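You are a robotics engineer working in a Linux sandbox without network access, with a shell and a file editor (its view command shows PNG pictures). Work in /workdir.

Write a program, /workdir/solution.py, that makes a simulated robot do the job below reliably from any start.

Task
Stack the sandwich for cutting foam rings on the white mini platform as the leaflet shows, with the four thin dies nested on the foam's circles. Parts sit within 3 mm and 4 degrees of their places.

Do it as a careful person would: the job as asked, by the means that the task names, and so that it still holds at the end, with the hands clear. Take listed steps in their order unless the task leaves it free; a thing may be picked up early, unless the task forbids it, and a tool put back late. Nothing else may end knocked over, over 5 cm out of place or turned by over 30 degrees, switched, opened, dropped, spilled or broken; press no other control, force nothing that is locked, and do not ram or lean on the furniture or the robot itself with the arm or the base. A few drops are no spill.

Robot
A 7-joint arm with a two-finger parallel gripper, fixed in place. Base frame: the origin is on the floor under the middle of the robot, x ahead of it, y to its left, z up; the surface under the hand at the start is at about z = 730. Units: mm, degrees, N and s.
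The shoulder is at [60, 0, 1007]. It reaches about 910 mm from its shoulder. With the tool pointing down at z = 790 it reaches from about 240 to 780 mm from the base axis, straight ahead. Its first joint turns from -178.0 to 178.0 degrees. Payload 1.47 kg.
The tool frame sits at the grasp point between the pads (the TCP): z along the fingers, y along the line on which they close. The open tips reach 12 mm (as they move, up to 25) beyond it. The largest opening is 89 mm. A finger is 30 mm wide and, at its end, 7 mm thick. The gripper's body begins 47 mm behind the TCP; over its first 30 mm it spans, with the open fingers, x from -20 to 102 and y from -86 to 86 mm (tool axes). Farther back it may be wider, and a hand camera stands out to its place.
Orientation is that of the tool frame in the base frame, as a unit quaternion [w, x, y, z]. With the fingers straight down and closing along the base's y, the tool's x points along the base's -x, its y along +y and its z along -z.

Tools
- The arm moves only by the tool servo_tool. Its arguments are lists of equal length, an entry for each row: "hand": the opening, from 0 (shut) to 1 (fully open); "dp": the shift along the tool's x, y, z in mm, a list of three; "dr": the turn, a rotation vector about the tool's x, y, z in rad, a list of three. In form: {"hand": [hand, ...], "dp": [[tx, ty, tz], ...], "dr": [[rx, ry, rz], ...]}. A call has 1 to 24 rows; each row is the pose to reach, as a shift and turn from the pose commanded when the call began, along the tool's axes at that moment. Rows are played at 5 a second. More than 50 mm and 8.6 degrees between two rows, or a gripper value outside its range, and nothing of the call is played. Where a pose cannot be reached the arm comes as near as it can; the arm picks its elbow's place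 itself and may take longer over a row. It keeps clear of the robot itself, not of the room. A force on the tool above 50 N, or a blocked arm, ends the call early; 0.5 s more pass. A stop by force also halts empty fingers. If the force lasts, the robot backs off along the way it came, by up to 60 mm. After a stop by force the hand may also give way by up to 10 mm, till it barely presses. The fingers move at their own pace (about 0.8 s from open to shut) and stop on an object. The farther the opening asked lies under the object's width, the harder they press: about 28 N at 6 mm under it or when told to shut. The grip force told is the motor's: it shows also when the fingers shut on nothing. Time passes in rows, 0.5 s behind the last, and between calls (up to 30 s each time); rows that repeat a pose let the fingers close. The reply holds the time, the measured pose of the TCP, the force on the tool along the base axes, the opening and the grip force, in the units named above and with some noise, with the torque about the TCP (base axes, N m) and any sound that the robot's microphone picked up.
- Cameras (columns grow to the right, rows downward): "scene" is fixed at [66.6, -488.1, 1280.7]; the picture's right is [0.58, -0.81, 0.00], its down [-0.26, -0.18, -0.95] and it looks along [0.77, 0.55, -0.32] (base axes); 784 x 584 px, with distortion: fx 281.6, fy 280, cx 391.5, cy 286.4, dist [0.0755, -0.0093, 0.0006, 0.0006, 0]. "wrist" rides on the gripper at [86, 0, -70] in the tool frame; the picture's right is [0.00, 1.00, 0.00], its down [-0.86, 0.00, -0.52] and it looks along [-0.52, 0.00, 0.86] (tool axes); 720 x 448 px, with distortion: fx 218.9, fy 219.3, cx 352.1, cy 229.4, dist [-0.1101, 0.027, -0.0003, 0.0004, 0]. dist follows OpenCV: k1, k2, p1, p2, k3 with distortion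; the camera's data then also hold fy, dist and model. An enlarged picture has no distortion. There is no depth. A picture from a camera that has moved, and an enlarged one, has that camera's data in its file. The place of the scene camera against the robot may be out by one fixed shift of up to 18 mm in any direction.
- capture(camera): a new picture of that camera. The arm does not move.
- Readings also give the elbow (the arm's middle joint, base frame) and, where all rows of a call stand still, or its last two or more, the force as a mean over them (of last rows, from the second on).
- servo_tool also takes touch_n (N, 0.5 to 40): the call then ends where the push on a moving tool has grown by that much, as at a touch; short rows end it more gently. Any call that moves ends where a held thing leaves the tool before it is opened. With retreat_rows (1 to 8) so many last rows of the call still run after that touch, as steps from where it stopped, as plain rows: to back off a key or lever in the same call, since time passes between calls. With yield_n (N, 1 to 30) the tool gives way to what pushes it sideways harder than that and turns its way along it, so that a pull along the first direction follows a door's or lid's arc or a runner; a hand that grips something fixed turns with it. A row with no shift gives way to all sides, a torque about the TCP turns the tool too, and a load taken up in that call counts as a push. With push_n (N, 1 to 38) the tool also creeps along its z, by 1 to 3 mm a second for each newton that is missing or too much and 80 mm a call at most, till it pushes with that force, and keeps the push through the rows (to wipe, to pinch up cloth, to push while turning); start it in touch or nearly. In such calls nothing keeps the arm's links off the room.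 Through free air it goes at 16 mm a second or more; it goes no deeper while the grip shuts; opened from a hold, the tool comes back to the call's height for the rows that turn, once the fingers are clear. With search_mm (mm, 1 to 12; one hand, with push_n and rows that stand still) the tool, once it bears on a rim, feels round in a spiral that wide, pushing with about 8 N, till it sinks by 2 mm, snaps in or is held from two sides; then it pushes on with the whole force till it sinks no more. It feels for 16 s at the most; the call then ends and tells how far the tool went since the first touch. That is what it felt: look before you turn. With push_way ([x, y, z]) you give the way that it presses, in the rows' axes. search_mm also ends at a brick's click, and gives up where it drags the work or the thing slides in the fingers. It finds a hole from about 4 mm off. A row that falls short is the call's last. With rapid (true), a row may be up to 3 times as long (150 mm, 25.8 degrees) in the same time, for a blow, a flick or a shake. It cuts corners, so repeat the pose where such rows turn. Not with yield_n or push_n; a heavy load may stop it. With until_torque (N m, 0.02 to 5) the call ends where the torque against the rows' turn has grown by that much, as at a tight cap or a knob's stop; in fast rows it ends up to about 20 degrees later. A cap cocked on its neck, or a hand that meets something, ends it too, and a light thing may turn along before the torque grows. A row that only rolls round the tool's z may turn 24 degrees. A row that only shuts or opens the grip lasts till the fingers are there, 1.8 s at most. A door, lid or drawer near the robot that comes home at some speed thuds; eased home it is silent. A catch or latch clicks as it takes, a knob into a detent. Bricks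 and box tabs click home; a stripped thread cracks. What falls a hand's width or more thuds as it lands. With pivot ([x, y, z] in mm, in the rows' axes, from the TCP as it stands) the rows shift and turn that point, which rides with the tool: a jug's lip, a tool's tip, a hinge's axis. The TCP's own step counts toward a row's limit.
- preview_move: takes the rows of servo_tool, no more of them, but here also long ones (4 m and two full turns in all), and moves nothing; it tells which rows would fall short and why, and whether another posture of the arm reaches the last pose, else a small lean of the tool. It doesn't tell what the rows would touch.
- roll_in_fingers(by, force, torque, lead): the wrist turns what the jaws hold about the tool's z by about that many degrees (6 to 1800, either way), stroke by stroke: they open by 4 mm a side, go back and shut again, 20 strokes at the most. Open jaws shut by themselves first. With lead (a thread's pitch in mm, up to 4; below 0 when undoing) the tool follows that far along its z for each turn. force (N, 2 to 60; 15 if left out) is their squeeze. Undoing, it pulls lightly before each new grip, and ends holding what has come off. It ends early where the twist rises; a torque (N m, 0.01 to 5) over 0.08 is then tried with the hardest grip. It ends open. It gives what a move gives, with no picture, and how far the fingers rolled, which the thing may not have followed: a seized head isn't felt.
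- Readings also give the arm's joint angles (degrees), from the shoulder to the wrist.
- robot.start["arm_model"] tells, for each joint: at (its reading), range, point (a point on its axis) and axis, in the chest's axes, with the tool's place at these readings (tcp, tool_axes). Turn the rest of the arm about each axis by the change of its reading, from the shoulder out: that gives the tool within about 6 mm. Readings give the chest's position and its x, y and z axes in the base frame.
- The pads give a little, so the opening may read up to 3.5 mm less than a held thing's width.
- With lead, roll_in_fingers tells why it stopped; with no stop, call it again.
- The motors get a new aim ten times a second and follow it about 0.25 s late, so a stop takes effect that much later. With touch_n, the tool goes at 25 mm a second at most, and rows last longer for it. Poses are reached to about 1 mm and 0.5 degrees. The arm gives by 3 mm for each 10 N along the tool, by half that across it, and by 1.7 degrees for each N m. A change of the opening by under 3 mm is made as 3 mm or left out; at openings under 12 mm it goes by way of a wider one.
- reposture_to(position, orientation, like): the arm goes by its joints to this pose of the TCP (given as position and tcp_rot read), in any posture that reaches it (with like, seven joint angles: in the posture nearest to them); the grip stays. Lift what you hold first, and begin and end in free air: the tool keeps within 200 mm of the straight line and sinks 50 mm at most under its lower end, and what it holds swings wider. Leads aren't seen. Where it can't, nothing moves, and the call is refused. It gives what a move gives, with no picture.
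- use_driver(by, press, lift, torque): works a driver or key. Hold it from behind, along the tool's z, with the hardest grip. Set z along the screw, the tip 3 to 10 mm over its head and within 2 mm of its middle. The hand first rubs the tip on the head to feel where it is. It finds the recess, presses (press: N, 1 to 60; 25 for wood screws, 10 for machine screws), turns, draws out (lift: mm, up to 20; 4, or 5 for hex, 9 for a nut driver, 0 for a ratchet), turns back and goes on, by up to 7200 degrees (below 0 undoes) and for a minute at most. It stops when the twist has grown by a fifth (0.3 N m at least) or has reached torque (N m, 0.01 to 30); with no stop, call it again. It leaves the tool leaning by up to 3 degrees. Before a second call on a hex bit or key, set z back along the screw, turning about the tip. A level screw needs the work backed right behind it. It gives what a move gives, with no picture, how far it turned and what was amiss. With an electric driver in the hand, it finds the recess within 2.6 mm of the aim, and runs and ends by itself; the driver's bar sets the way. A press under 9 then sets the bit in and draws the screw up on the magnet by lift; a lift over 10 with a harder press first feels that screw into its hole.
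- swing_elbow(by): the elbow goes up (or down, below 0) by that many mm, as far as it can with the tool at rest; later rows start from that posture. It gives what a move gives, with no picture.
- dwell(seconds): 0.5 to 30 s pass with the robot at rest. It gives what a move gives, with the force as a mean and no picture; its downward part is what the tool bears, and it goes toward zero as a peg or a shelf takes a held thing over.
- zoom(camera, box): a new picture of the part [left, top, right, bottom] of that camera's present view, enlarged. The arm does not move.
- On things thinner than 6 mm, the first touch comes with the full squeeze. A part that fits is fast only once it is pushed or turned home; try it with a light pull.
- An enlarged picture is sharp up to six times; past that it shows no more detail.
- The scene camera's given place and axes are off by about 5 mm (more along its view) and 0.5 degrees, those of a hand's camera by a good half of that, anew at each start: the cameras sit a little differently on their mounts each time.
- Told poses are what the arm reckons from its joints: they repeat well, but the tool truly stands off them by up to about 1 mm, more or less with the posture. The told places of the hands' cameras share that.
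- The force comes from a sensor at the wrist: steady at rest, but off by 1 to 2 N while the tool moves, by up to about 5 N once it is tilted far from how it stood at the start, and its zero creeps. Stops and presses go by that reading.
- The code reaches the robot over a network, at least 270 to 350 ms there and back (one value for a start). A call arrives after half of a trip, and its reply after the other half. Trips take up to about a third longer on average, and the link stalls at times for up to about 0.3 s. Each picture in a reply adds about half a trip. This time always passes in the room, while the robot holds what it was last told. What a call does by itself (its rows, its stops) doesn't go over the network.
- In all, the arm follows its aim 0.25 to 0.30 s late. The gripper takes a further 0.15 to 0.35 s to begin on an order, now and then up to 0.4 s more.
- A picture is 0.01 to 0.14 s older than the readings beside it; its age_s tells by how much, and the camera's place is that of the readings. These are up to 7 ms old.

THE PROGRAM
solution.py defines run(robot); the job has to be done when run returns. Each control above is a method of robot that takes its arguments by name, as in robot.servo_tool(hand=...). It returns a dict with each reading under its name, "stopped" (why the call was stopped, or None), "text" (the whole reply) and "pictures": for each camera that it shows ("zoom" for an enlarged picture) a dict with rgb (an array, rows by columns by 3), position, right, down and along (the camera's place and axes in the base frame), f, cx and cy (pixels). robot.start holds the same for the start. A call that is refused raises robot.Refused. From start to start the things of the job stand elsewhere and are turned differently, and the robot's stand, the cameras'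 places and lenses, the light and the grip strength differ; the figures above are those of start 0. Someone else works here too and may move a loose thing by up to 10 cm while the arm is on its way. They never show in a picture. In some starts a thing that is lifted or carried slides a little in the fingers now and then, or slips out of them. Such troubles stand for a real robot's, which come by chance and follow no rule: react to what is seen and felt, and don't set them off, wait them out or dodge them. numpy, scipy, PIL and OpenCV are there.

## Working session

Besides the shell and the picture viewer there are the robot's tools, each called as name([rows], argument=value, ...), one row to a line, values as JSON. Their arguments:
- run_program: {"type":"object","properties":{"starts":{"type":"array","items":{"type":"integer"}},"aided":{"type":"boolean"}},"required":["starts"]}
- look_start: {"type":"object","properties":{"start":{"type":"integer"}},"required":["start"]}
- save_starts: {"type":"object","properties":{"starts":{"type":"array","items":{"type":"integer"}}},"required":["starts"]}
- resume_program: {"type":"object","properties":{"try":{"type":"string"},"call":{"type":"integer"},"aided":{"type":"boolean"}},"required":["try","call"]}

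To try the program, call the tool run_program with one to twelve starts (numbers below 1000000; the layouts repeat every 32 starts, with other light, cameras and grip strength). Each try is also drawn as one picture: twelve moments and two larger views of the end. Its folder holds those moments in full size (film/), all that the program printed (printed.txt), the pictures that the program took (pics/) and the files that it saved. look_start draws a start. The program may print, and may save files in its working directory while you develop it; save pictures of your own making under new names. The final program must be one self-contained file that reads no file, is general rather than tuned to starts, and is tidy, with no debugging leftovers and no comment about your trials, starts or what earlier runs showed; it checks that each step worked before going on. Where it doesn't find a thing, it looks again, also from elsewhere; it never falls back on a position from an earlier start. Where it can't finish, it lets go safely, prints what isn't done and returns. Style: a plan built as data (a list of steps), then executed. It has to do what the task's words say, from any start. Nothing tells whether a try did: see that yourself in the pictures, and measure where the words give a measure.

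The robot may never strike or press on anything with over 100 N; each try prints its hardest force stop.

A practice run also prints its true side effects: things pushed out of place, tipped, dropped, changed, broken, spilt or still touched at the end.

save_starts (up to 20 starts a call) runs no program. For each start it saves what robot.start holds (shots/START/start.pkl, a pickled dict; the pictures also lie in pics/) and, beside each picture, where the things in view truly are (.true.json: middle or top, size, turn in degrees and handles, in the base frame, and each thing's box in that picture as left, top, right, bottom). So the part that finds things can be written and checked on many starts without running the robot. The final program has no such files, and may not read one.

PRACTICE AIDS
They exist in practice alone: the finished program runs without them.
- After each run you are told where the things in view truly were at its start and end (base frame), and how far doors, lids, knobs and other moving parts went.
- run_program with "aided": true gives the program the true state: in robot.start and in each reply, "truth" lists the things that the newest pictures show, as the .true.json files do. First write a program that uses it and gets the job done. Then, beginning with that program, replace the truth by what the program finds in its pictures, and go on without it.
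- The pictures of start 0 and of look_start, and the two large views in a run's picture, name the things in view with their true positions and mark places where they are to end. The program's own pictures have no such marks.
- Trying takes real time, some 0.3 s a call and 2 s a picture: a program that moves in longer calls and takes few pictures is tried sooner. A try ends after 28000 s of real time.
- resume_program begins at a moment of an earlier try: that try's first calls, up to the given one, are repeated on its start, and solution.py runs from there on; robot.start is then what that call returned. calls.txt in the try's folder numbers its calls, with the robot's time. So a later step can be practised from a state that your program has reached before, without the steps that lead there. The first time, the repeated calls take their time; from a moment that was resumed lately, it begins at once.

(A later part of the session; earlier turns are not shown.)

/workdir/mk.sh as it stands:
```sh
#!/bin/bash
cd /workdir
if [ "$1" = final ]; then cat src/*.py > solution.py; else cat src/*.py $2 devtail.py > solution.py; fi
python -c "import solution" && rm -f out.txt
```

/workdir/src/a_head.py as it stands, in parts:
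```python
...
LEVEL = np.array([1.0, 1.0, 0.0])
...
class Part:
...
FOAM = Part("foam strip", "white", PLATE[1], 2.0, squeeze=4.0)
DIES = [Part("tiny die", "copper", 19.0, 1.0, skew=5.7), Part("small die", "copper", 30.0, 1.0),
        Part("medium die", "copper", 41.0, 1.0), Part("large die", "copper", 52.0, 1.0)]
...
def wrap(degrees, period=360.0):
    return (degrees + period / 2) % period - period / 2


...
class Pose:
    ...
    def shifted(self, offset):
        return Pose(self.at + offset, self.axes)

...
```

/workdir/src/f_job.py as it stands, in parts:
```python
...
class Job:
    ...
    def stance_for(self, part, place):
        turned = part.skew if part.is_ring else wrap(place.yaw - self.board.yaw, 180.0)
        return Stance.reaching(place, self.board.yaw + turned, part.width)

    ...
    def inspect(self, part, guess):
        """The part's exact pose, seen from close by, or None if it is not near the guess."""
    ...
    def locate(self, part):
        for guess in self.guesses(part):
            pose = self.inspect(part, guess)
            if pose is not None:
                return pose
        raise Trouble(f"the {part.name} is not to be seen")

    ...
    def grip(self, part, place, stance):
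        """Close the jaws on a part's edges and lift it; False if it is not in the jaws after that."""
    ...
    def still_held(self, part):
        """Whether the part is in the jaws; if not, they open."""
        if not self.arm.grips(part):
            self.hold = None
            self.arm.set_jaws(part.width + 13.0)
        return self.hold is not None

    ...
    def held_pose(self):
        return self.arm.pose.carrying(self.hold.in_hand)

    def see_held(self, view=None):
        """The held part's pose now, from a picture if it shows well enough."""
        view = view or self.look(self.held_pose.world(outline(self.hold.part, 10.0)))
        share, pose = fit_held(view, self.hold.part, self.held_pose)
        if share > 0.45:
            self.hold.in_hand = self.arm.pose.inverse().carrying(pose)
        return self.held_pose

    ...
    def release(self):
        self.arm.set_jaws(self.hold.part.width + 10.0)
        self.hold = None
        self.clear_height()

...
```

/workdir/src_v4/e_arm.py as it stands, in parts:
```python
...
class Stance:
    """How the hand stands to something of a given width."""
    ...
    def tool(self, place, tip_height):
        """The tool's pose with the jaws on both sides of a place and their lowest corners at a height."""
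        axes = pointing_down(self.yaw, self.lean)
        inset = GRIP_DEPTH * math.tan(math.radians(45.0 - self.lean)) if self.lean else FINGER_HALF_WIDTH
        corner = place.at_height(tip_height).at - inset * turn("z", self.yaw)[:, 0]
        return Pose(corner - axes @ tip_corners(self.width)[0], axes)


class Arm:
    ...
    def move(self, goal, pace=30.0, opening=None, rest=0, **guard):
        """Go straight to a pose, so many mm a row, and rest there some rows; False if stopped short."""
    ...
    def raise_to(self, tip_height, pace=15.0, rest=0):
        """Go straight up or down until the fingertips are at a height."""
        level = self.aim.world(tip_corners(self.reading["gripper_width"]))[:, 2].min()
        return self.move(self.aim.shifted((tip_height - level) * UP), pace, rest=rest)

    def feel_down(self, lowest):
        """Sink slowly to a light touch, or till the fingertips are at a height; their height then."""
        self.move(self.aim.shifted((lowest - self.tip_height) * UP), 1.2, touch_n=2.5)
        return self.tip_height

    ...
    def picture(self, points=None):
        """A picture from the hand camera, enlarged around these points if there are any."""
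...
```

resume_program(try="031_start55", call=93, aided=true)

```text
start 55: the program crashed; ended at 186 s after 1 calls; force stops 0; side effects: ds die tiny is still touched; picture: runs/032_start55/film.png
truly, at the start (base frame, mm): black card spacer middle [592.0, -270.0, 756.0], turned -90.0 degrees; green mini pad middle [592.0, 80.0, 757.0], turned -90.0 degrees; marked foam strip middle [592.0, -370.0, 757.0], turned -90.0 degrees; small copper circle die middle [555.0, 170.0, 757.0], turned -90.0 degrees; medium copper circle die middle [555.0, -460.0, 757.0], turned -90.0 degrees; large copper circle die middle [630.0, 170.0, 757.0], turned -90.0 degrees; clear mini pad middle [592.0, -20.0, 757.0], turned -90.0 degrees; white mini platform middle [592.0, -145.0, 752.0], turned -90.0 degrees; thin die board middle [620.0, -145.0, 750.0], turned -90.0 degrees
truly, at the end (base frame, mm): black card spacer middle [592.0, -145.0, 757.0], turned -90.0 degrees; green mini pad middle [592.0, -145.0, 759.0], turned -90.0 degrees; marked foam strip middle [592.0, -145.0, 762.0], turned -90.0 degrees; tiny copper circle die middle [590.0, -145.0, 774.0], turned -98.0 degrees; small copper circle die middle [555.0, 170.0, 757.0], turned -90.0 degrees; medium copper circle die middle [555.0, -460.0, 757.0], turned -90.0 degrees; large copper circle die middle [630.0, 170.0, 757.0], turned -90.0 degrees; clear mini pad middle [592.0, -20.0, 757.0], turned -90.0 degrees; white mini platform middle [592.0, -145.0, 752.0], turned -90.0 degrees; thin die board middle [620.0, -145.0, 750.0], turned -90.0 degrees; die sandwich leaflet middle [884.0, -230.0, 863.0], turned -84.0 degrees
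Traceback (most recent call last):
  File "solution.py", line 3, in run
    print(r["position"], r["gripper_width"], [(t["centre"], t["yaw"], t["tilt"]) for t in r["truth"] if t["name"].startswith("tiny")])
          ~^^^^^^^^^^^^
KeyError: 'position'
```

resume_program(try="031_start55", call=97, aided=true)

```text
start 55: the program crashed; ended at 192 s after 1 calls; force stops 0; side effects: none; picture: runs/033_start55/film.png
truly, at the start (base frame, mm): black card spacer middle [592.0, -270.0, 756.0], turned -90.0 degrees; green mini pad middle [592.0, 80.0, 757.0], turned -90.0 degrees; marked foam strip middle [592.0, -370.0, 757.0], turned -90.0 degrees; small copper circle die middle [555.0, 170.0, 757.0], turned -90.0 degrees; medium copper circle die middle [555.0, -460.0, 757.0], turned -90.0 degrees; large copper circle die middle [630.0, 170.0, 757.0], turned -90.0 degrees; clear mini pad middle [592.0, -20.0, 757.0], turned -90.0 degrees; white mini platform middle [592.0, -145.0, 752.0], turned -90.0 degrees; thin die board middle [620.0, -145.0, 750.0], turned -90.0 degrees
truly, at the end (base frame, mm): black card spacer middle [592.0, -145.0, 757.0], turned -90.0 degrees; green mini pad middle [592.0, -145.0, 759.0], turned -90.0 degrees; marked foam strip middle [592.0, -145.0, 762.0], turned -90.0 degrees; tiny copper circle die middle [590.0, -145.0, 764.0], turned -101.0 degrees; small copper circle die middle [555.0, 170.0, 757.0], turned -90.0 degrees; medium copper circle die middle [555.0, -460.0, 757.0], turned -90.0 degrees; large copper circle die middle [630.0, 170.0, 757.0], turned -90.0 degrees; clear mini pad middle [592.0, -20.0, 757.0], turned -90.0 degrees; white mini platform middle [592.0, -145.0, 752.0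], turned -90.0 degrees; thin die board middle [620.0, -145.0, 750.0], turned -90.0 degrees; die sandwich leaflet middle [884.0, -230.0, 863.0], turned -84.0 degrees
Traceback (most recent call last):
  File "solution.py", line 3, in run
    print(r["position"], r["gripper_width"], [(t["centre"], t["yaw"], t["tilt"]) for t in r["truth"] if t["name"].startswith("tiny")])
          ~^^^^^^^^^^^^
KeyError: 'position'
```

```bash
cd /workdir && cp final_v1.py solution.py && md5sum solution.py
```

```text
9c69ae331a8546ba00139005f61e3eaf  solution.py
```

```bash
cd /workdir && cat > exp2.py <<'E'


def _yaw(self):
    self.arm.picture()
    return _TR['tiny']['yaw'] + 90.0
def experiment(self):
    part, arm = DIES[0], self.arm
    home = self.locate(part)
    res = {}
    try:
        for k in range(18):
            skew, squeeze = [(0.0, 2.0), (6.0, 2.0), (0.0, 6.0)][k % 3]
            p = Part(part.name, part.look, part.width, part.thickness, squeeze)
            self.likely[part] = [home]
            place = self.inspect(part, home)
            if place is None or place.at[2] < self.board.at[2] + 6: print('off its pedestal', k); break
            y0 = _yaw(self)
            stance = Stance(y0 + skew, self.stance_for(part, place).lean, part.width)
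            arm.move(stance.tool(place, place.at[2] + 8.0), 15.0, opening=part.width + 13.0)
            floor = arm.feel_down(self.board.at[2] - 5.0)
            arm.move(stance.tool(place, floor + 3.0), rest=1)
            if not self.grip(p, place, stance): print('no grip', k); break
            a = arm.aim
            arm.move(a.shifted(160 * self.board.axes[:, 1])); arm.move(a)
            if not self.still_held(p): print('lost', k, skew, squeeze); break
            self.see_held()
            arm.move(arm.aim.shifted((home.at - self.held_pose.at) * LEVEL))
            arm.raise_to(floor + 3.3, 6.0, rest=1)
            self.release()
            res.setdefault((skew, squeeze), []).append(round(wrap(_yaw(self) - y0)))
    finally:
        print(res)
PLAN = [*PLAN[:2], ('x', experiment)]
Job.experiment = experiment
E
./mk.sh dev exp2.py
```

```text
(no output)
```

run_program(starts=[55,59,86,89,100,101], aided=true)

```text
start 55: the program ran to its end; ended at 542 s after 306 calls; force stops 0; side effects: none; picture: runs/034_start55/film.png
truly, at the start (base frame, mm): black card spacer middle [592.0, -270.0, 756.0], turned -90.0 degrees; green mini pad middle [592.0, 80.0, 757.0], turned -90.0 degrees; marked foam strip middle [592.0, -370.0, 757.0], turned -90.0 degrees; small copper circle die middle [555.0, 170.0, 757.0], turned -90.0 degrees; medium copper circle die middle [555.0, -460.0, 757.0], turned -90.0 degrees; large copper circle die middle [630.0, 170.0, 757.0], turned -90.0 degrees; clear mini pad middle [592.0, -20.0, 757.0], turned -90.0 degrees; white mini platform middle [592.0, -145.0, 752.0], turned -90.0 degrees; thin die board middle [620.0, -145.0, 750.0], turned -90.0 degrees
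truly, at the end (base frame, mm): black card spacer middle [592.0, -270.0, 756.0], turned -90.0 degrees; green mini pad middle [592.0, 80.0, 757.0], turned -90.0 degrees; marked foam strip middle [592.0, -370.0, 757.0], turned -90.0 degrees; tiny copper circle die middle [630.0, -460.0, 757.0], turned -85.0 degrees; small copper circle die middle [555.0, 170.0, 757.0], turned -90.0 degrees; medium copper circle die middle [555.0, -460.0, 757.0], turned -90.0 degrees; large copper circle die middle [630.0, 170.0, 757.0], turned -90.0 degrees; clear mini pad middle [592.0, -20.0, 757.0], turned -90.0 degrees; white mini platform middle [592.0, -145.0, 752.0], turned -90.0 degrees; thin die board middle [620.0, -145.0, 750.0], turned -90.0 degrees; die sandwich leaflet middle [884.0, -230.0, 863.0], turned -84.0 degrees
{(0.0, 2.0): [0, 1, -4, 5, 0, 0], (6.0, 2.0): [0, 0, 0, -1, 0, 0], (0.0, 6.0): [0, 0, -1, 5, 0, 0]}
The sandwich is stacked.

start 59: the program ran to its end; ended at 540 s after 306 calls; force stops 0; side effects: none; picture: runs/034_start59/film.png
truly, at the start (base frame, mm): black card spacer middle [539.0, 369.0, 756.0], turned -45.0 degrees; green mini pad middle [291.0, 617.0, 757.0], turned -45.0 degrees; marked foam strip middle [610.0, 298.0, 757.0], turned -45.0 degrees; small copper circle die middle [202.0, 654.0, 757.0], turned -45.0 degrees; medium copper circle die middle [647.0, 209.0, 757.0], turned -45.0 degrees; large copper circle die middle [255.0, 707.0, 757.0], turned -45.0 degrees; clear mini pad middle [362.0, 546.0, 757.0], turned -45.0 degrees; white mini platform middle [450.0, 457.0, 752.0], turned -45.0 degrees; thin die board middle [470.0, 477.0, 750.0], turned -45.0 degrees
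truly, at the end (base frame, mm): black card spacer middle [539.0, 369.0, 756.0], turned -45.0 degrees; green mini pad middle [291.0, 617.0, 757.0], turned -45.0 degrees; marked foam strip middle [610.0, 298.0, 757.0], turned -45.0 degrees; tiny copper circle die middle [700.0, 262.0, 757.0], turned -63.0 degrees; small copper circle die middle [202.0, 654.0, 757.0], turned -45.0 degrees; medium copper circle die middle [647.0, 209.0, 757.0], turned -45.0 degrees; large copper circle die middle [255.0, 707.0, 757.0], turned -45.0 degrees; clear mini pad middle [362.0, 546.0, 757.0], turned -45.0 degrees; white mini platform middle [450.0, 457.0, 752.0], turned -45.0 degrees; thin die board middle [470.0, 477.0, 750.0], turned -45.0 degrees; die sandwich leaflet middle [728.0, 590.0, 863.0], turned -47.0 degrees
{(0.0, 2.0): [0, -1, -2, 0, 0, 0], (6.0, 2.0): [0, 0, -2, 0, -3, -3], (0.0, 6.0): [-1, -5, 0, -1, 0, 0]}
The sandwich is stacked.

start 86: the program ran to its end; ended at 531 s after 306 calls; force stops 0; side effects: none; picture: runs/034_start86/film.png
truly, at the start (base frame, mm): black card spacer middle [539.0, 369.0, 756.0], turned -45.0 degrees; green mini pad middle [291.0, 617.0, 757.0], turned -45.0 degrees; marked foam strip middle [610.0, 298.0, 757.0], turned -45.0 degrees; small copper circle die middle [202.0, 654.0, 757.0], turned -45.0 degrees; medium copper circle die middle [647.0, 209.0, 757.0], turned -45.0 degrees; large copper circle die middle [255.0, 707.0, 757.0], turned -45.0 degrees; clear mini pad middle [362.0, 546.0, 757.0], turned -45.0 degrees
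truly, at the end (base frame, mm): black card spacer middle [539.0, 369.0, 756.0], turned -45.0 degrees; green mini pad middle [291.0, 617.0, 757.0], turned -45.0 degrees; marked foam strip middle [610.0, 298.0, 757.0], turned -45.0 degrees; tiny copper circle die middle [700.0, 262.0, 757.0], turned -38.0 degrees; small copper circle die middle [202.0, 654.0, 757.0], turned -45.0 degrees; medium copper circle die middle [647.0, 209.0, 757.0], turned -45.0 degrees; large copper circle die middle [255.0, 707.0, 757.0], turned -45.0 degrees; clear mini pad middle [362.0, 546.0, 757.0], turned -45.0 degrees; white mini platform middle [450.0, 457.0, 752.0], turned -45.0 degrees; thin die board middle [470.0, 477.0, 750.0], turned -45.0 degrees; die sandwich leaflet middle [667.0, 672.0, 863.0], turned -50.0 degrees
{(0.0, 2.0): [0, 3, -1, -1, 5, 0], (6.0, 2.0): [0, 3, -1, -1, -1, 0], (0.0, 6.0): [1, 0, 0, 0, 0, 0]}
The sandwich is stacked.

start 89: the program ran to its end; ended at 563 s after 306 calls; force stops 0; side effects: none; picture: runs/034_start89/film.png
truly, at the start (base frame, mm): black card spacer middle [542.0, -320.0, 756.0], turned -90.0 degrees; green mini pad middle [542.0, 30.0, 757.0], turned -90.0 degrees; marked foam strip middle [542.0, -420.0, 757.0], turned -90.0 degrees; tiny copper circle die middle [580.0, -510.0, 757.0], turned -90.0 degrees; small copper circle die middle [505.0, 120.0, 757.0], turned -90.0 degrees; medium copper circle die middle [505.0, -510.0, 757.0], turned -90.0 degrees; large copper circle die middle [580.0, 120.0, 757.0], turned -90.0 degrees; clear mini pad middle [542.0, -70.0, 757.0], turned -90.0 degrees; white mini platform middle [542.0, -195.0, 752.0], turned -90.0 degrees; thin die board middle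 [570.0, -195.0, 750.0], turned -90.0 degrees
truly, at the end (base frame, mm): black card spacer middle [542.0, -320.0, 756.0], turned -90.0 degrees; green mini pad middle [542.0, 30.0, 757.0], turned -90.0 degrees; marked foam strip middle [542.0, -420.0, 757.0], turned -90.0 degrees; tiny copper circle die middle [580.0, -509.0, 757.0], turned -86.0 degrees; small copper circle die middle [505.0, 120.0, 757.0], turned -90.0 degrees; medium copper circle die middle [505.0, -510.0, 757.0], turned -90.0 degrees; large copper circle die middle [580.0, 120.0, 757.0], turned -90.0 degrees; clear mini pad middle [542.0, -70.0, 757.0], turned -90.0 degrees; white mini platform middle [542.0, -195.0, 752.0], turned -90.0 degrees; thin die board middle [570.0, -195.0, 750.0], turned -90.0 degrees; die sandwich leaflet middle [839.0, -292.0, 863.0], turned -83.0 degrees
{(0.0, 2.0): [5, 0, 0, 0, 5, 1], (6.0, 2.0): [0, 0, -1, -1, 0, 0], (0.0, 6.0): [0, -4, 0, 1, -1, -1]}
The sandwich is stacked.

start 100: the program ran to its end; ended at 515 s after 306 calls; force stops 0; side effects: none; picture: runs/034_start100/film.png
truly, at the start (base frame, mm): black card spacer middle [592.0, -320.0, 756.0], turned -90.0 degrees; green mini pad middle [592.0, 30.0, 757.0], turned -90.0 degrees; marked foam strip middle [592.0, -420.0, 757.0], turned -90.0 degrees; tiny copper circle die middle [630.0, -510.0, 757.0], turned -90.0 degrees; small copper circle die middle [555.0, 120.0, 757.0], turned -90.0 degrees; medium copper circle die middle [555.0, -510.0, 757.0], turned -90.0 degrees; large copper circle die middle [630.0, 120.0, 757.0], turned -90.0 degrees; clear mini pad middle [592.0, -70.0, 757.0], turned -90.0 degrees; white mini platform middle [592.0,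 -195.0, 752.0], turned -90.0 degrees; thin die board middle [620.0, -195.0, 750.0], turned -90.0 degrees
truly, at the end (base frame, mm): black card spacer middle [592.0, -320.0, 756.0], turned -90.0 degrees; green mini pad middle [592.0, 30.0, 757.0], turned -90.0 degrees; marked foam strip middle [592.0, -420.0, 757.0], turned -90.0 degrees; tiny copper circle die middle [630.0, -510.0, 757.0], turned -115.0 degrees; small copper circle die middle [555.0, 120.0, 757.0], turned -90.0 degrees; medium copper circle die middle [555.0, -510.0, 757.0], turned -90.0 degrees; large copper circle die middle [630.0, 120.0, 757.0], turned -90.0 degrees; clear mini pad middle [592.0, -70.0, 757.0], turned -90.0 degrees; white mini platform middle [592.0, -195.0, 752.0], turned -90.0 degrees; thin die board middle [620.0, -195.0, 750.0], turned -90.0 degrees; die sandwich leaflet middle [884.0, -106.0, 863.0], turned -97.0 degrees
{(0.0, 2.0): [0, -1, -2, 0, -5, -3], (6.0, 2.0): [-3, 0, -1, 0, -2, -3], (0.0, 6.0): [0, 0, 0, 0, 0, -5]}
The sandwich is stacked.

start 101: the program ran to its end; ended at 251 s after 139 calls; force stops 0; side effects: none; picture: runs/034_start101/film.png
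truly, at the start (base frame, mm): black card spacer middle [680.0, 228.0, 756.0], turned -45.0 degrees; green mini pad middle [433.0, 475.0, 757.0], turned -45.0 degrees; marked foam strip middle [751.0, 157.0, 757.0], turned -45.0 degrees; tiny copper circle die middle [841.0, 120.0, 757.0], turned -45.0 degrees; small copper circle die middle [343.0, 513.0, 757.0], turned -45.0 degrees; medium copper circle die middle [788.0, 67.0, 757.0], turned -45.0 degrees; large copper circle die middle [396.0, 566.0, 757.0], turned -45.0 degrees; clear mini pad middle [503.0, 404.0, 757.0], turned -45.0 degrees
truly, at the end (base frame, mm): black card spacer middle [680.0, 228.0, 756.0], turned -45.0 degrees; green mini pad middle [433.0, 475.0, 757.0], turned -45.0 degrees; marked foam strip middle [751.0, 157.0, 757.0], turned -45.0 degrees; tiny copper circle die middle [841.0, 121.0, 757.0], turned -26.0 degrees; small copper circle die middle [343.0, 513.0, 757.0], turned -45.0 degrees; medium copper circle die middle [788.0, 67.0, 757.0], turned -45.0 degrees; large copper circle die middle [396.0, 566.0, 757.0], turned -45.0 degrees; clear mini pad middle [503.0, 404.0, 757.0], turned -45.0 degrees; white mini platform middle [592.0, 316.0, 752.0], turned -45.0 degrees; thin die board middle [612.0, 336.0, 750.0], turned -45.0 degrees; die sandwich leaflet middle [768.0, 537.0, 863.0], turned -44.0 degrees
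no grip 7
{(0.0, 2.0): [0, 5, 0], (6.0, 2.0): [0, 1], (0.0, 6.0): [0, 6]}
The sandwich is stacked.
```

```bash
cd /workdir && cp final_v1.py solution.py && md5sum solution.py
```

```text
9c69ae331a8546ba00139005f61e3eaf  solution.py
```

```bash
cd /workdir && tail -14 runs/034_start101/out.txt | cut -c1-220; grep -c . runs/034_start101/calls.txt; ls runs/034_start101/pics | tail -6; grep -h '!!' runs/034_*/out.txt | cut -c1-200 | head
```

```text
fit_held #124 tiny <841.5 122.4 z794.3 y57.1 t0.1> -> [1.00 <841.2 121.7 z793.0 y57.1 t0.7>] TRUE<842.0 120.0 z793.0 y57.0 t0.0>t1
set_jaws  29.00 -> None w=28.8 f=0.1 tip=750.3 t=228.2
> inspect  tiny <841.0 121.8 z757.4 y44.6 t0.0>
  candidates  #131 tiny -> [[1.00 <841.0 121.8 z757.4 y44.6 t0.0>]]
  candidates  #131 tiny -> [[1.00 <839.5 120.4 z748.4 y44.6 t0.0>]]
  fit_part #131 tiny <841.0 121.8 z757.4 y44.6 t0.0> -> [1.00 <841.3 121.7 z757.4 y44.6 t0.0>] TRUE<842.0 120.0 z757.0 y57.0 t0.0>t0
  fit_part #131 tiny <839.5 120.4 z748.4 y44.6 t0.0> -> [0.53 <839.6 119.9 z748.5 y44.6 t0.0>] TRUE<842.0 120.0 z757.0 y57.0 t0.0>t0
inspect -> <841.3 121.7 z757.4 y44.6 t0.0>
!! SHORT <840.8 120.7 z770.2 y63.0 t30.0> <837.8 120.7 z780.5 y62.9 t30.0> [-2.9, 80.5, 21.5, 27.8, 6.6, 58.9, -67.5]
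feel_down  742.40 -> 751.70
set_jaws  17.00 -> None w=17.2 f=0.9 tip=755.5 t=243.2
set_jaws  32.00 -> None w=32.0 f=0.1 tip=755.9 t=245.6
!! SHORT <840.8 120.7 z818.2 y63.0 t30.0> <838.9 120.6 z784.6 y63.2 t30.0> [-4.4, 84.5, 36.9, 22.1, -10.5, 61.8, -63.6]
clock 251.2
139
158_wrist.json
158_wrist.png
161_zoom.json
161_zoom.png
162_wrist.json
162_wrist.png
!! SHORT <840.8 120.7 z770.2 y63.0 t30.0> <837.8 120.7 z780.5 y62.9 t30.0> [-2.9, 80.5, 21.5, 27.8, 6.6, 58.9, -67.5]
!! SHORT <840.8 120.7 z818.2 y63.0 t30.0> <838.9 120.6 z784.6 y63.2 t30.0> [-4.4, 84.5, 36.9, 22.1, -10.5, 61.8, -63.6]
```

```bash
cd /workdir && sed -i 's/skew=5.7/skew=-6.0/' src/a_head.py && ./mk.sh final && diff final_v1.py solution.py; awk 'length>120{print FNR": "length}' solution.py; cp solution.py final_v3.py; md5sum solution.py
```

```text
42a43
>     skew: float = 0.0               # a ring lies steadiest in jaws that are turned this far from the board's axes
58,59c59,60
< DIES = [Part(f"{size} die", "copper", width, 1.0)
<         for size, width in (("tiny", 19.0), ("small", 30.0), ("medium", 41.0), ("large", 52.0))]
---
> DIES = [Part("tiny die", "copper", 19.0, 1.0, skew=-6.0), Part("small die", "copper", 30.0, 1.0),
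>         Part("medium die", "copper", 41.0, 1.0), Part("large die", "copper", 52.0, 1.0)]
741c742
<         turned = 0.0 if part.is_ring else wrap(place.yaw - self.board.yaw, 180.0)
---
>         turned = part.skew if part.is_ring else wrap(place.yaw - self.board.yaw, 180.0)
e08f239c54443ed2440a7c451e206de9  solution.py
```

run_program(starts=[112,113,114,115,116,117,118,119,120,121,122,133])

```text
start 112: the program ran to its end; ended at 326 s after 179 calls; force stops 0; side effects: none; picture: runs/035_start112/film.png
truly, at the start (base frame, mm): black card spacer middle [592.0, -220.0, 756.0], turned -90.0 degrees; green mini pad middle [592.0, 130.0, 757.0], turned -90.0 degrees; marked foam strip middle [592.0, -320.0, 757.0], turned -90.0 degrees; small copper circle die middle [555.0, 220.0, 757.0], turned -90.0 degrees; medium copper circle die middle [555.0, -410.0, 757.0], turned -90.0 degrees; large copper circle die middle [630.0, 220.0, 757.0], turned -90.0 degrees; clear mini pad middle [592.0, 30.0, 757.0], turned -90.0 degrees; white mini platform middle [592.0, -95.0, 752.0], turned -90.0 degrees
truly, at the end (base frame, mm): green mini pad middle [592.0, -95.0, 759.0], turned -90.0 degrees; marked foam strip middle [592.0, -95.0, 762.0], turned -90.0 degrees; tiny copper circle die middle [592.0, -95.0, 763.0], turned -89.0 degrees; small copper circle die middle [592.0, -95.0, 763.0], turned -86.0 degrees; medium copper circle die middle [591.0, -95.0, 763.0], turned -90.0 degrees; large copper circle die middle [591.0, -95.0, 763.0], turned -90.0 degrees; clear mini pad middle [592.0, -95.0, 765.0], turned -90.0 degrees; white mini platform middle [592.0, -95.0, 752.0], turned -90.0 degrees; thin die board middle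 [620.0, -95.0, 750.0], turned -90.0 degrees; die sandwich leaflet middle [891.0, -39.0, 863.0], turned -84.0 degrees
The sandwich is stacked.

start 113: the program ran to its end; ended at 342 s after 187 calls; force stops 0; side effects: none; picture: runs/035_start113/film.png
truly, at the start (base frame, mm): black card spacer middle [574.0, 334.0, 756.0], turned -45.0 degrees; green mini pad middle [327.0, 581.0, 757.0], turned -45.0 degrees; marked foam strip middle [645.0, 263.0, 757.0], turned -45.0 degrees; small copper circle die middle [237.0, 619.0, 757.0], turned -45.0 degrees; medium copper circle die middle [682.0, 173.0, 757.0], turned -45.0 degrees; large copper circle die middle [290.0, 672.0, 757.0], turned -45.0 degrees; clear mini pad middle [397.0, 511.0, 757.0], turned -45.0 degrees
truly, at the end (base frame, mm): green mini pad middle [486.0, 422.0, 759.0], turned -45.0 degrees; marked foam strip middle [486.0, 422.0, 762.0], turned -45.0 degrees; tiny copper circle die middle [486.0, 422.0, 763.0], turned -44.0 degrees; small copper circle die middle [486.0, 421.0, 763.0], turned -45.0 degrees; medium copper circle die middle [486.0, 422.0, 763.0], turned -45.0 degrees; large copper circle die middle [486.0, 422.0, 763.0], turned -45.0 degrees; clear mini pad middle [487.0, 422.0, 765.0], turned -45.0 degrees; white mini platform middle [486.0, 422.0, 752.0], turned -45.0 degrees; thin die board middle [506.0, 442.0, 750.0], turned -45.0 degrees; die sandwich leaflet middle [743.0, 575.0, 863.0], turned -49.0 degrees
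The sandwich is stacked.

start 114: the program ran to its end; ended at 320 s after 184 calls; force stops 0; side effects: none; picture: runs/035_start114/film.png
truly, at the start (base frame, mm): black card spacer middle [592.0, -170.0, 756.0], turned -90.0 degrees; green mini pad middle [592.0, 180.0, 757.0], turned -90.0 degrees; marked foam strip middle [592.0, -270.0, 757.0], turned -90.0 degrees; tiny copper circle die middle [630.0, -360.0, 757.0], turned -90.0 degrees; small copper circle die middle [555.0, 270.0, 757.0], turned -90.0 degrees; medium copper circle die middle [555.0, -360.0, 757.0], turned -90.0 degrees; large copper circle die middle [630.0, 270.0, 757.0], turned -90.0 degrees; clear mini pad middle [592.0, 80.0, 757.0], turned -90.0 degrees; yellow t-shirt middle [635.0, 466.0, 758.0], its own corners (two of the hem, then the upper outer ends) [[698.0, 448.0, 732.0], [669.0, 535.0, 732.0], [639.0, 562.0, 731.0], [679.0, 384.0, 731.0]], the middle of its top edge [535.0, 487.0, 732.0], 21% lying open; white mini platform middle [592.0, -45.0, 752.0], turned -90.0 degrees
truly, at the end (base frame, mm): green mini pad middle [592.0, -45.0, 759.0], turned -90.0 degrees; marked foam strip middle [592.0, -45.0, 762.0], turned -90.0 degrees; tiny copper circle die middle [592.0, -45.0, 763.0], turned -89.0 degrees; small copper circle die middle [592.0, -44.0, 763.0], turned -90.0 degrees; medium copper circle die middle [592.0, -44.0, 763.0], turned -90.0 degrees; large copper circle die middle [591.0, -45.0, 763.0], turned -90.0 degrees; clear mini pad middle [592.0, -45.0, 765.0], turned -90.0 degrees; white mini platform middle [592.0, -45.0, 752.0], turned -90.0 degrees; thin die board middle [620.0, -45.0, 750.0], turned -90.0 degrees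; die sandwich leaflet middle [904.0, -47.0, 863.0], turned -86.0 degrees
The sandwich is stacked.

start 115: the program ran to its end; ended at 333 s after 175 calls; force stops 0; side effects: none; picture: runs/035_start115/film.png
truly, at the start (base frame, mm): black card spacer middle [610.0, 298.0, 756.0], turned -45.0 degrees; green mini pad middle [362.0, 546.0, 757.0], turned -45.0 degrees; marked foam strip middle [680.0, 228.0, 757.0], turned -45.0 degrees; tiny copper circle die middle [771.0, 191.0, 757.0], turned -45.0 degrees; small copper circle die middle [272.0, 583.0, 757.0], turned -45.0 degrees; medium copper circle die middle [718.0, 138.0, 757.0], turned -45.0 degrees; large copper circle die middle [325.0, 636.0, 757.0], turned -45.0 degrees; clear mini pad middle [433.0, 475.0, 757.0], turned -45.0 degrees; yellow t-shirt middle [190.0, 778.0, 758.0], its own corners (two of the hem, then the upper outer ends) [[248.0, 810.0, 732.0], [166.0, 852.0, 732.0], [125.0, 849.0, 731.0], [280.0, 751.0, 731.0]], the middle of its top edge [105.0, 723.0, 732.0], 21% lying open
truly, at the end (base frame, mm): green mini pad middle [522.0, 387.0, 759.0], turned -45.0 degrees; marked foam strip middle [522.0, 387.0, 762.0], turned -45.0 degrees; tiny copper circle die middle [521.0, 386.0, 763.0], turned -44.0 degrees; small copper circle die middle [522.0, 386.0, 763.0], turned -45.0 degrees; medium copper circle die middle [521.0, 386.0, 763.0], turned -45.0 degrees; large copper circle die middle [521.0, 387.0, 763.0], turned -45.0 degrees; clear mini pad middle [522.0, 387.0, 765.0], turned -45.0 degrees; white mini platform middle [521.0, 387.0, 752.0], turned -45.0 degrees; thin die board middle [541.0, 407.0, 750.0], turned -45.0 degrees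; die sandwich leaflet middle [692.0, 625.0, 863.0], turned -42.0 degrees
The sandwich is stacked.

start 116: the program ran to its end; ended at 345 s after 194 calls; force stops 0; side effects: none; picture: runs/035_start116/film.png
truly, at the start (base frame, mm): black card spacer middle [592.0, -220.0, 756.0], turned -90.0 degrees; green mini pad middle [592.0, 130.0, 757.0], turned -90.0 degrees; marked foam strip middle [592.0, -320.0, 757.0], turned -90.0 degrees; tiny copper circle die middle [630.0, -410.0, 757.0], turned -90.0 degrees; small copper circle die middle [555.0, 220.0, 757.0], turned -90.0 degrees; medium copper circle die middle [555.0, -410.0, 757.0], turned -90.0 degrees; large copper circle die middle [630.0, 220.0, 757.0], turned -90.0 degrees; clear mini pad middle [592.0, 30.0, 757.0], turned -90.0 degrees; white mini platform middle [592.0, -95.0, 752.0], turned -90.0 degrees; thin die board middle [620.0, -95.0, 750.0], turned -90.0 degrees
truly, at the end (base frame, mm): green mini pad middle [592.0, -95.0, 759.0], turned -90.0 degrees; marked foam strip middle [592.0, -95.0, 762.0], turned -90.0 degrees; tiny copper circle die middle [593.0, -96.0, 763.0], turned -89.0 degrees; small copper circle die middle [591.0, -95.0, 763.0], turned -89.0 degrees; medium copper circle die middle [592.0, -95.0, 763.0], turned -90.0 degrees; large copper circle die middle [592.0, -96.0, 763.0], turned -90.0 degrees; clear mini pad middle [593.0, -95.0, 765.0], turned -90.0 degrees; white mini platform middle [592.0, -95.0, 752.0], turned -90.0 degrees; thin die board middle [620.0, -95.0, 750.0], turned -90.0 degrees; die sandwich leaflet middle [860.0, -73.0, 863.0], turned -89.0 degrees
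The sandwich is stacked.

start 117: the program ran to its end; ended at 342 s after 179 calls; force stops 0; side effects: none; picture: runs/035_start117/film.png
truly, at the start (base frame, mm): black card spacer middle [610.0, 298.0, 756.0], turned -45.0 degrees; green mini pad middle [362.0, 546.0, 757.0], turned -45.0 degrees; marked foam strip middle [680.0, 228.0, 757.0], turned -45.0 degrees; small copper circle die middle [272.0, 583.0, 757.0], turned -45.0 degrees; medium copper circle die middle [718.0, 138.0, 757.0], turned -45.0 degrees; large copper circle die middle [325.0, 636.0, 757.0], turned -45.0 degrees; clear mini pad middle [433.0, 475.0, 757.0], turned -45.0 degrees
truly, at the end (base frame, mm): marked foam strip middle [521.0, 387.0, 762.0], turned -45.0 degrees; tiny copper circle die middle [521.0, 387.0, 763.0], turned -44.0 degrees; small copper circle die middle [521.0, 387.0, 763.0], turned -45.0 degrees; medium copper circle die middle [521.0, 386.0, 763.0], turned -45.0 degrees; large copper circle die middle [520.0, 387.0, 763.0], turned -45.0 degrees; clear mini pad middle [521.0, 387.0, 765.0], turned -45.0 degrees; white mini platform middle [521.0, 387.0, 752.0], turned -45.0 degrees; thin die board middle [541.0, 407.0, 750.0], turned -45.0 degrees; die sandwich leaflet middle [777.0, 559.0, 863.0], turned -47.0 degrees
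The sandwich is stacked.

start 118: the program ran to its end; ended at 334 s after 183 calls; force stops 0; side effects: none; picture: runs/035_start118/film.png
truly, at the start (base frame, mm): black card spacer middle [539.0, 369.0, 756.0], turned -45.0 degrees; green mini pad middle [291.0, 617.0, 757.0], turned -45.0 degrees; marked foam strip middle [610.0, 298.0, 757.0], turned -45.0 degrees; tiny copper circle die middle [700.0, 262.0, 757.0], turned -45.0 degrees; medium copper circle die middle [647.0, 209.0, 757.0], turned -45.0 degrees; large copper circle die middle [255.0, 707.0, 757.0], turned -45.0 degrees; clear mini pad middle [362.0, 546.0, 757.0], turned -45.0 degrees; white mini platform middle [450.0, 457.0, 752.0], turned -45.0 degrees; thin die board middle [470.0, 477.0, 750.0], turned -45.0 degrees
truly, at the end (base frame, mm): marked foam strip middle [451.0, 458.0, 762.0], turned -45.0 degrees; tiny copper circle die middle [451.0, 459.0, 763.0], turned -44.0 degrees; small copper circle die middle [451.0, 458.0, 763.0], turned -45.0 degrees; medium copper circle die middle [451.0, 458.0, 763.0], turned -45.0 degrees; large copper circle die middle [450.0, 458.0, 763.0], turned -45.0 degrees; clear mini pad middle [451.0, 458.0, 765.0], turned -45.0 degrees; white mini platform middle [451.0, 458.0, 752.0], turned -45.0 degrees; thin die board middle [470.0, 477.0, 750.0], turned -45.0 degrees; die sandwich leaflet middle [667.0, 672.0, 863.0], turned -50.0 degrees
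The sandwich is stacked.

start 119: the program ran to its end; ended at 323 s after 176 calls; force stops 0; side effects: none; picture: runs/035_start119/film.png
truly, at the start (base frame, mm): black card spacer middle [592.0, -270.0, 756.0], turned -90.0 degrees; green mini pad middle [592.0, 80.0, 757.0], turned -90.0 degrees; marked foam strip middle [592.0, -370.0, 757.0], turned -90.0 degrees; tiny copper circle die middle [630.0, -460.0, 757.0], turned -90.0 degrees; small copper circle die middle [555.0, 170.0, 757.0], turned -90.0 degrees; medium copper circle die middle [555.0, -460.0, 757.0], turned -90.0 degrees; large copper circle die middle [630.0, 170.0, 757.0], turned -90.0 degrees; clear mini pad middle [592.0, -20.0, 757.0], turned -90.0 degrees
truly, at the end (base frame, mm): black card spacer middle [593.0, -145.0, 757.0], turned -90.0 degrees; green mini pad middle [592.0, -145.0, 759.0], turned -90.0 degrees; marked foam strip middle [592.0, -145.0, 762.0], turned -90.0 degrees; tiny copper circle die middle [592.0, -145.0, 763.0], turned -89.0 degrees; small copper circle die middle [592.0, -144.0, 763.0], turned -90.0 degrees; medium copper circle die middle [592.0, -145.0, 763.0], turned -90.0 degrees; large copper circle die middle [592.0, -144.0, 763.0], turned -90.0 degrees; clear mini pad middle [592.0, -145.0, 765.0], turned -90.0 degrees; white mini platform middle [592.0, -145.0, 752.0], turned -90.0 degrees; thin die board middle [620.0, -145.0, 750.0], turned -90.0 degrees; die sandwich leaflet middle [884.0, -230.0, 863.0], turned -84.0 degrees
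The sandwich is stacked.

start 120: the program ran to its end; ended at 467 s after 236 calls; force stops 0; side effects: none; picture: runs/035_start120/film.png
truly, at the start (base frame, mm): black card spacer middle [592.0, -170.0, 756.0], turned -90.0 degrees; green mini pad middle [592.0, 180.0, 757.0], turned -90.0 degrees; marked foam strip middle [592.0, -270.0, 757.0], turned -90.0 degrees; tiny copper circle die middle [630.0, -360.0, 757.0], turned -90.0 degrees; small copper circle die middle [555.0, 270.0, 757.0], turned -90.0 degrees; medium copper circle die middle [555.0, -360.0, 757.0], turned -90.0 degrees; large copper circle die middle [630.0, 270.0, 757.0], turned -90.0 degrees; clear mini pad middle [592.0, 80.0, 757.0], turned -90.0 degrees; white mini platform middle [592.0, -45.0, 752.0], turned -90.0 degrees; thin die board middle [620.0, -45.0, 750.0], turned -90.0 degrees
truly, at the end (base frame, mm): black card spacer middle [593.0, -45.0, 757.0], turned -90.0 degrees; green mini pad middle [592.0, -45.0, 759.0], turned -90.0 degrees; marked foam strip middle [592.0, -45.0, 762.0], turned -90.0 degrees; tiny copper circle die middle [591.0, -45.0, 764.0], turned -89.0 degrees; small copper circle die middle [592.0, -45.0, 764.0], turned -90.0 degrees; medium copper circle die middle [591.0, -45.0, 764.0], turned -90.0 degrees; large copper circle die middle [592.0, -45.0, 764.0], turned -90.0 degrees; clear mini pad middle [592.0, 22.0, 749.0], turned -90.0 degrees; white mini platform middle [592.0, -45.0, 752.0], turned -90.0 degrees; thin die board middle [620.0, -45.0, 750.0], turned -90.0 degrees; die sandwich leaflet middle [885.0, -37.0, 863.0], turned -87.0 degrees
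Stopped: the clear pad is not to be seen. Not done: lay the clear pad, check the dies.

start 121: the program ran to its end; ended at 348 s after 181 calls; force stops 0; side effects: none; picture: runs/035_start121/film.png
truly, at the start (base frame, mm): black card spacer middle [542.0, -320.0, 756.0], turned -90.0 degrees; green mini pad middle [542.0, 30.0, 757.0], turned -90.0 degrees; marked foam strip middle [542.0, -420.0, 757.0], turned -90.0 degrees; tiny copper circle die middle [580.0, -510.0, 757.0], turned -90.0 degrees; small copper circle die middle [505.0, 120.0, 757.0], turned -90.0 degrees; medium copper circle die middle [505.0, -510.0, 757.0], turned -90.0 degrees; large copper circle die middle [580.0, 120.0, 757.0], turned -90.0 degrees; clear mini pad middle [542.0, -70.0, 757.0], turned -90.0 degrees; white mini platform middle [542.0, -195.0, 752.0], turned -90.0 degrees; thin die board middle [570.0, -195.0, 750.0], turned -90.0 degrees
truly, at the end (base frame, mm): green mini pad middle [542.0, -195.0, 759.0], turned -90.0 degrees; marked foam strip middle [542.0, -195.0, 762.0], turned -90.0 degrees; tiny copper circle die middle [541.0, -195.0, 763.0], turned -89.0 degrees; small copper circle die middle [541.0, -195.0, 763.0], turned -84.0 degrees; medium copper circle die middle [541.0, -195.0, 763.0], turned -90.0 degrees; large copper circle die middle [541.0, -195.0, 763.0], turned -90.0 degrees; clear mini pad middle [543.0, -195.0, 765.0], turned -90.0 degrees; white mini platform middle [542.0, -195.0, 752.0], turned -90.0 degrees; thin die board middle [570.0, -195.0, 750.0], turned -90.0 degrees; die sandwich leaflet middle [839.0, -292.0, 863.0], turned -83.0 degrees
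The sandwich is stacked.

start 122: the program ran to its end; ended at 313 s after 171 calls; force stops 0; side effects: none; picture: runs/035_start122/film.png
truly, at the start (base frame, mm): black card spacer middle [592.0, -120.0, 756.0], turned -90.0 degrees; green mini pad middle [592.0, 230.0, 757.0], turned -90.0 degrees; marked foam strip middle [592.0, -220.0, 757.0], turned -90.0 degrees; tiny copper circle die middle [630.0, -310.0, 757.0], turned -90.0 degrees; small copper circle die middle [555.0, 320.0, 757.0], turned -90.0 degrees; medium copper circle die middle [555.0, -310.0, 757.0], turned -90.0 degrees; large copper circle die middle [630.0, 320.0, 757.0], turned -90.0 degrees; clear mini pad middle [592.0, 130.0, 757.0], turned -90.0 degrees; white mini platform middle [592.0, 5.0, 752.0], turned -90.0 degrees; thin die board middle [620.0, 5.0, 750.0], turned -90.0 degrees
truly, at the end (base frame, mm): green mini pad middle [592.0, 5.0, 759.0], turned -90.0 degrees; marked foam strip middle [592.0, 6.0, 762.0], turned -90.0 degrees; tiny copper circle die middle [592.0, 5.0, 763.0], turned -89.0 degrees; small copper circle die middle [592.0, 5.0, 763.0], turned -90.0 degrees; medium copper circle die middle [592.0, 5.0, 763.0], turned -90.0 degrees; large copper circle die middle [591.0, 6.0, 763.0], turned -90.0 degrees; clear mini pad middle [592.0, 5.0, 765.0], turned -90.0 degrees; white mini platform middle [592.0, 5.0, 752.0], turned -90.0 degrees; thin die board middle [620.0, 5.0, 750.0], turned -90.0 degrees; die sandwich leaflet middle [879.0, 1.0, 863.0], turned -91.0 degrees
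The sandwich is stacked.

start 133: the program ran to its end; ended at 322 s after 175 calls; force stops 0; side effects: none; picture: runs/035_start133/film.png
truly, at the start (base frame, mm): black card spacer middle [680.0, 228.0, 756.0], turned -45.0 degrees; green mini pad middle [433.0, 475.0, 757.0], turned -45.0 degrees; marked foam strip middle [751.0, 157.0, 757.0], turned -45.0 degrees; small copper circle die middle [343.0, 513.0, 757.0], turned -45.0 degrees; medium copper circle die middle [788.0, 67.0, 757.0], turned -45.0 degrees; large copper circle die middle [396.0, 566.0, 757.0], turned -45.0 degrees; clear mini pad middle [503.0, 404.0, 757.0], turned -45.0 degrees
truly, at the end (base frame, mm): green mini pad middle [592.0, 316.0, 759.0], turned -45.0 degrees; marked foam strip middle [592.0, 316.0, 762.0], turned -45.0 degrees; tiny copper circle die middle [592.0, 316.0, 763.0], turned -45.0 degrees; small copper circle die middle [592.0, 316.0, 763.0], turned -45.0 degrees; medium copper circle die middle [592.0, 316.0, 763.0], turned -45.0 degrees; large copper circle die middle [592.0, 316.0, 763.0], turned -45.0 degrees; clear mini pad middle [592.0, 316.0, 765.0], turned -45.0 degrees; white mini platform middle [592.0, 316.0, 752.0], turned -45.0 degrees; thin die board middle [612.0, 336.0, 750.0], turned -45.0 degrees; die sandwich leaflet middle [768.0, 537.0, 863.0], turned -44.0 degrees
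The sandwich is stacked.
```

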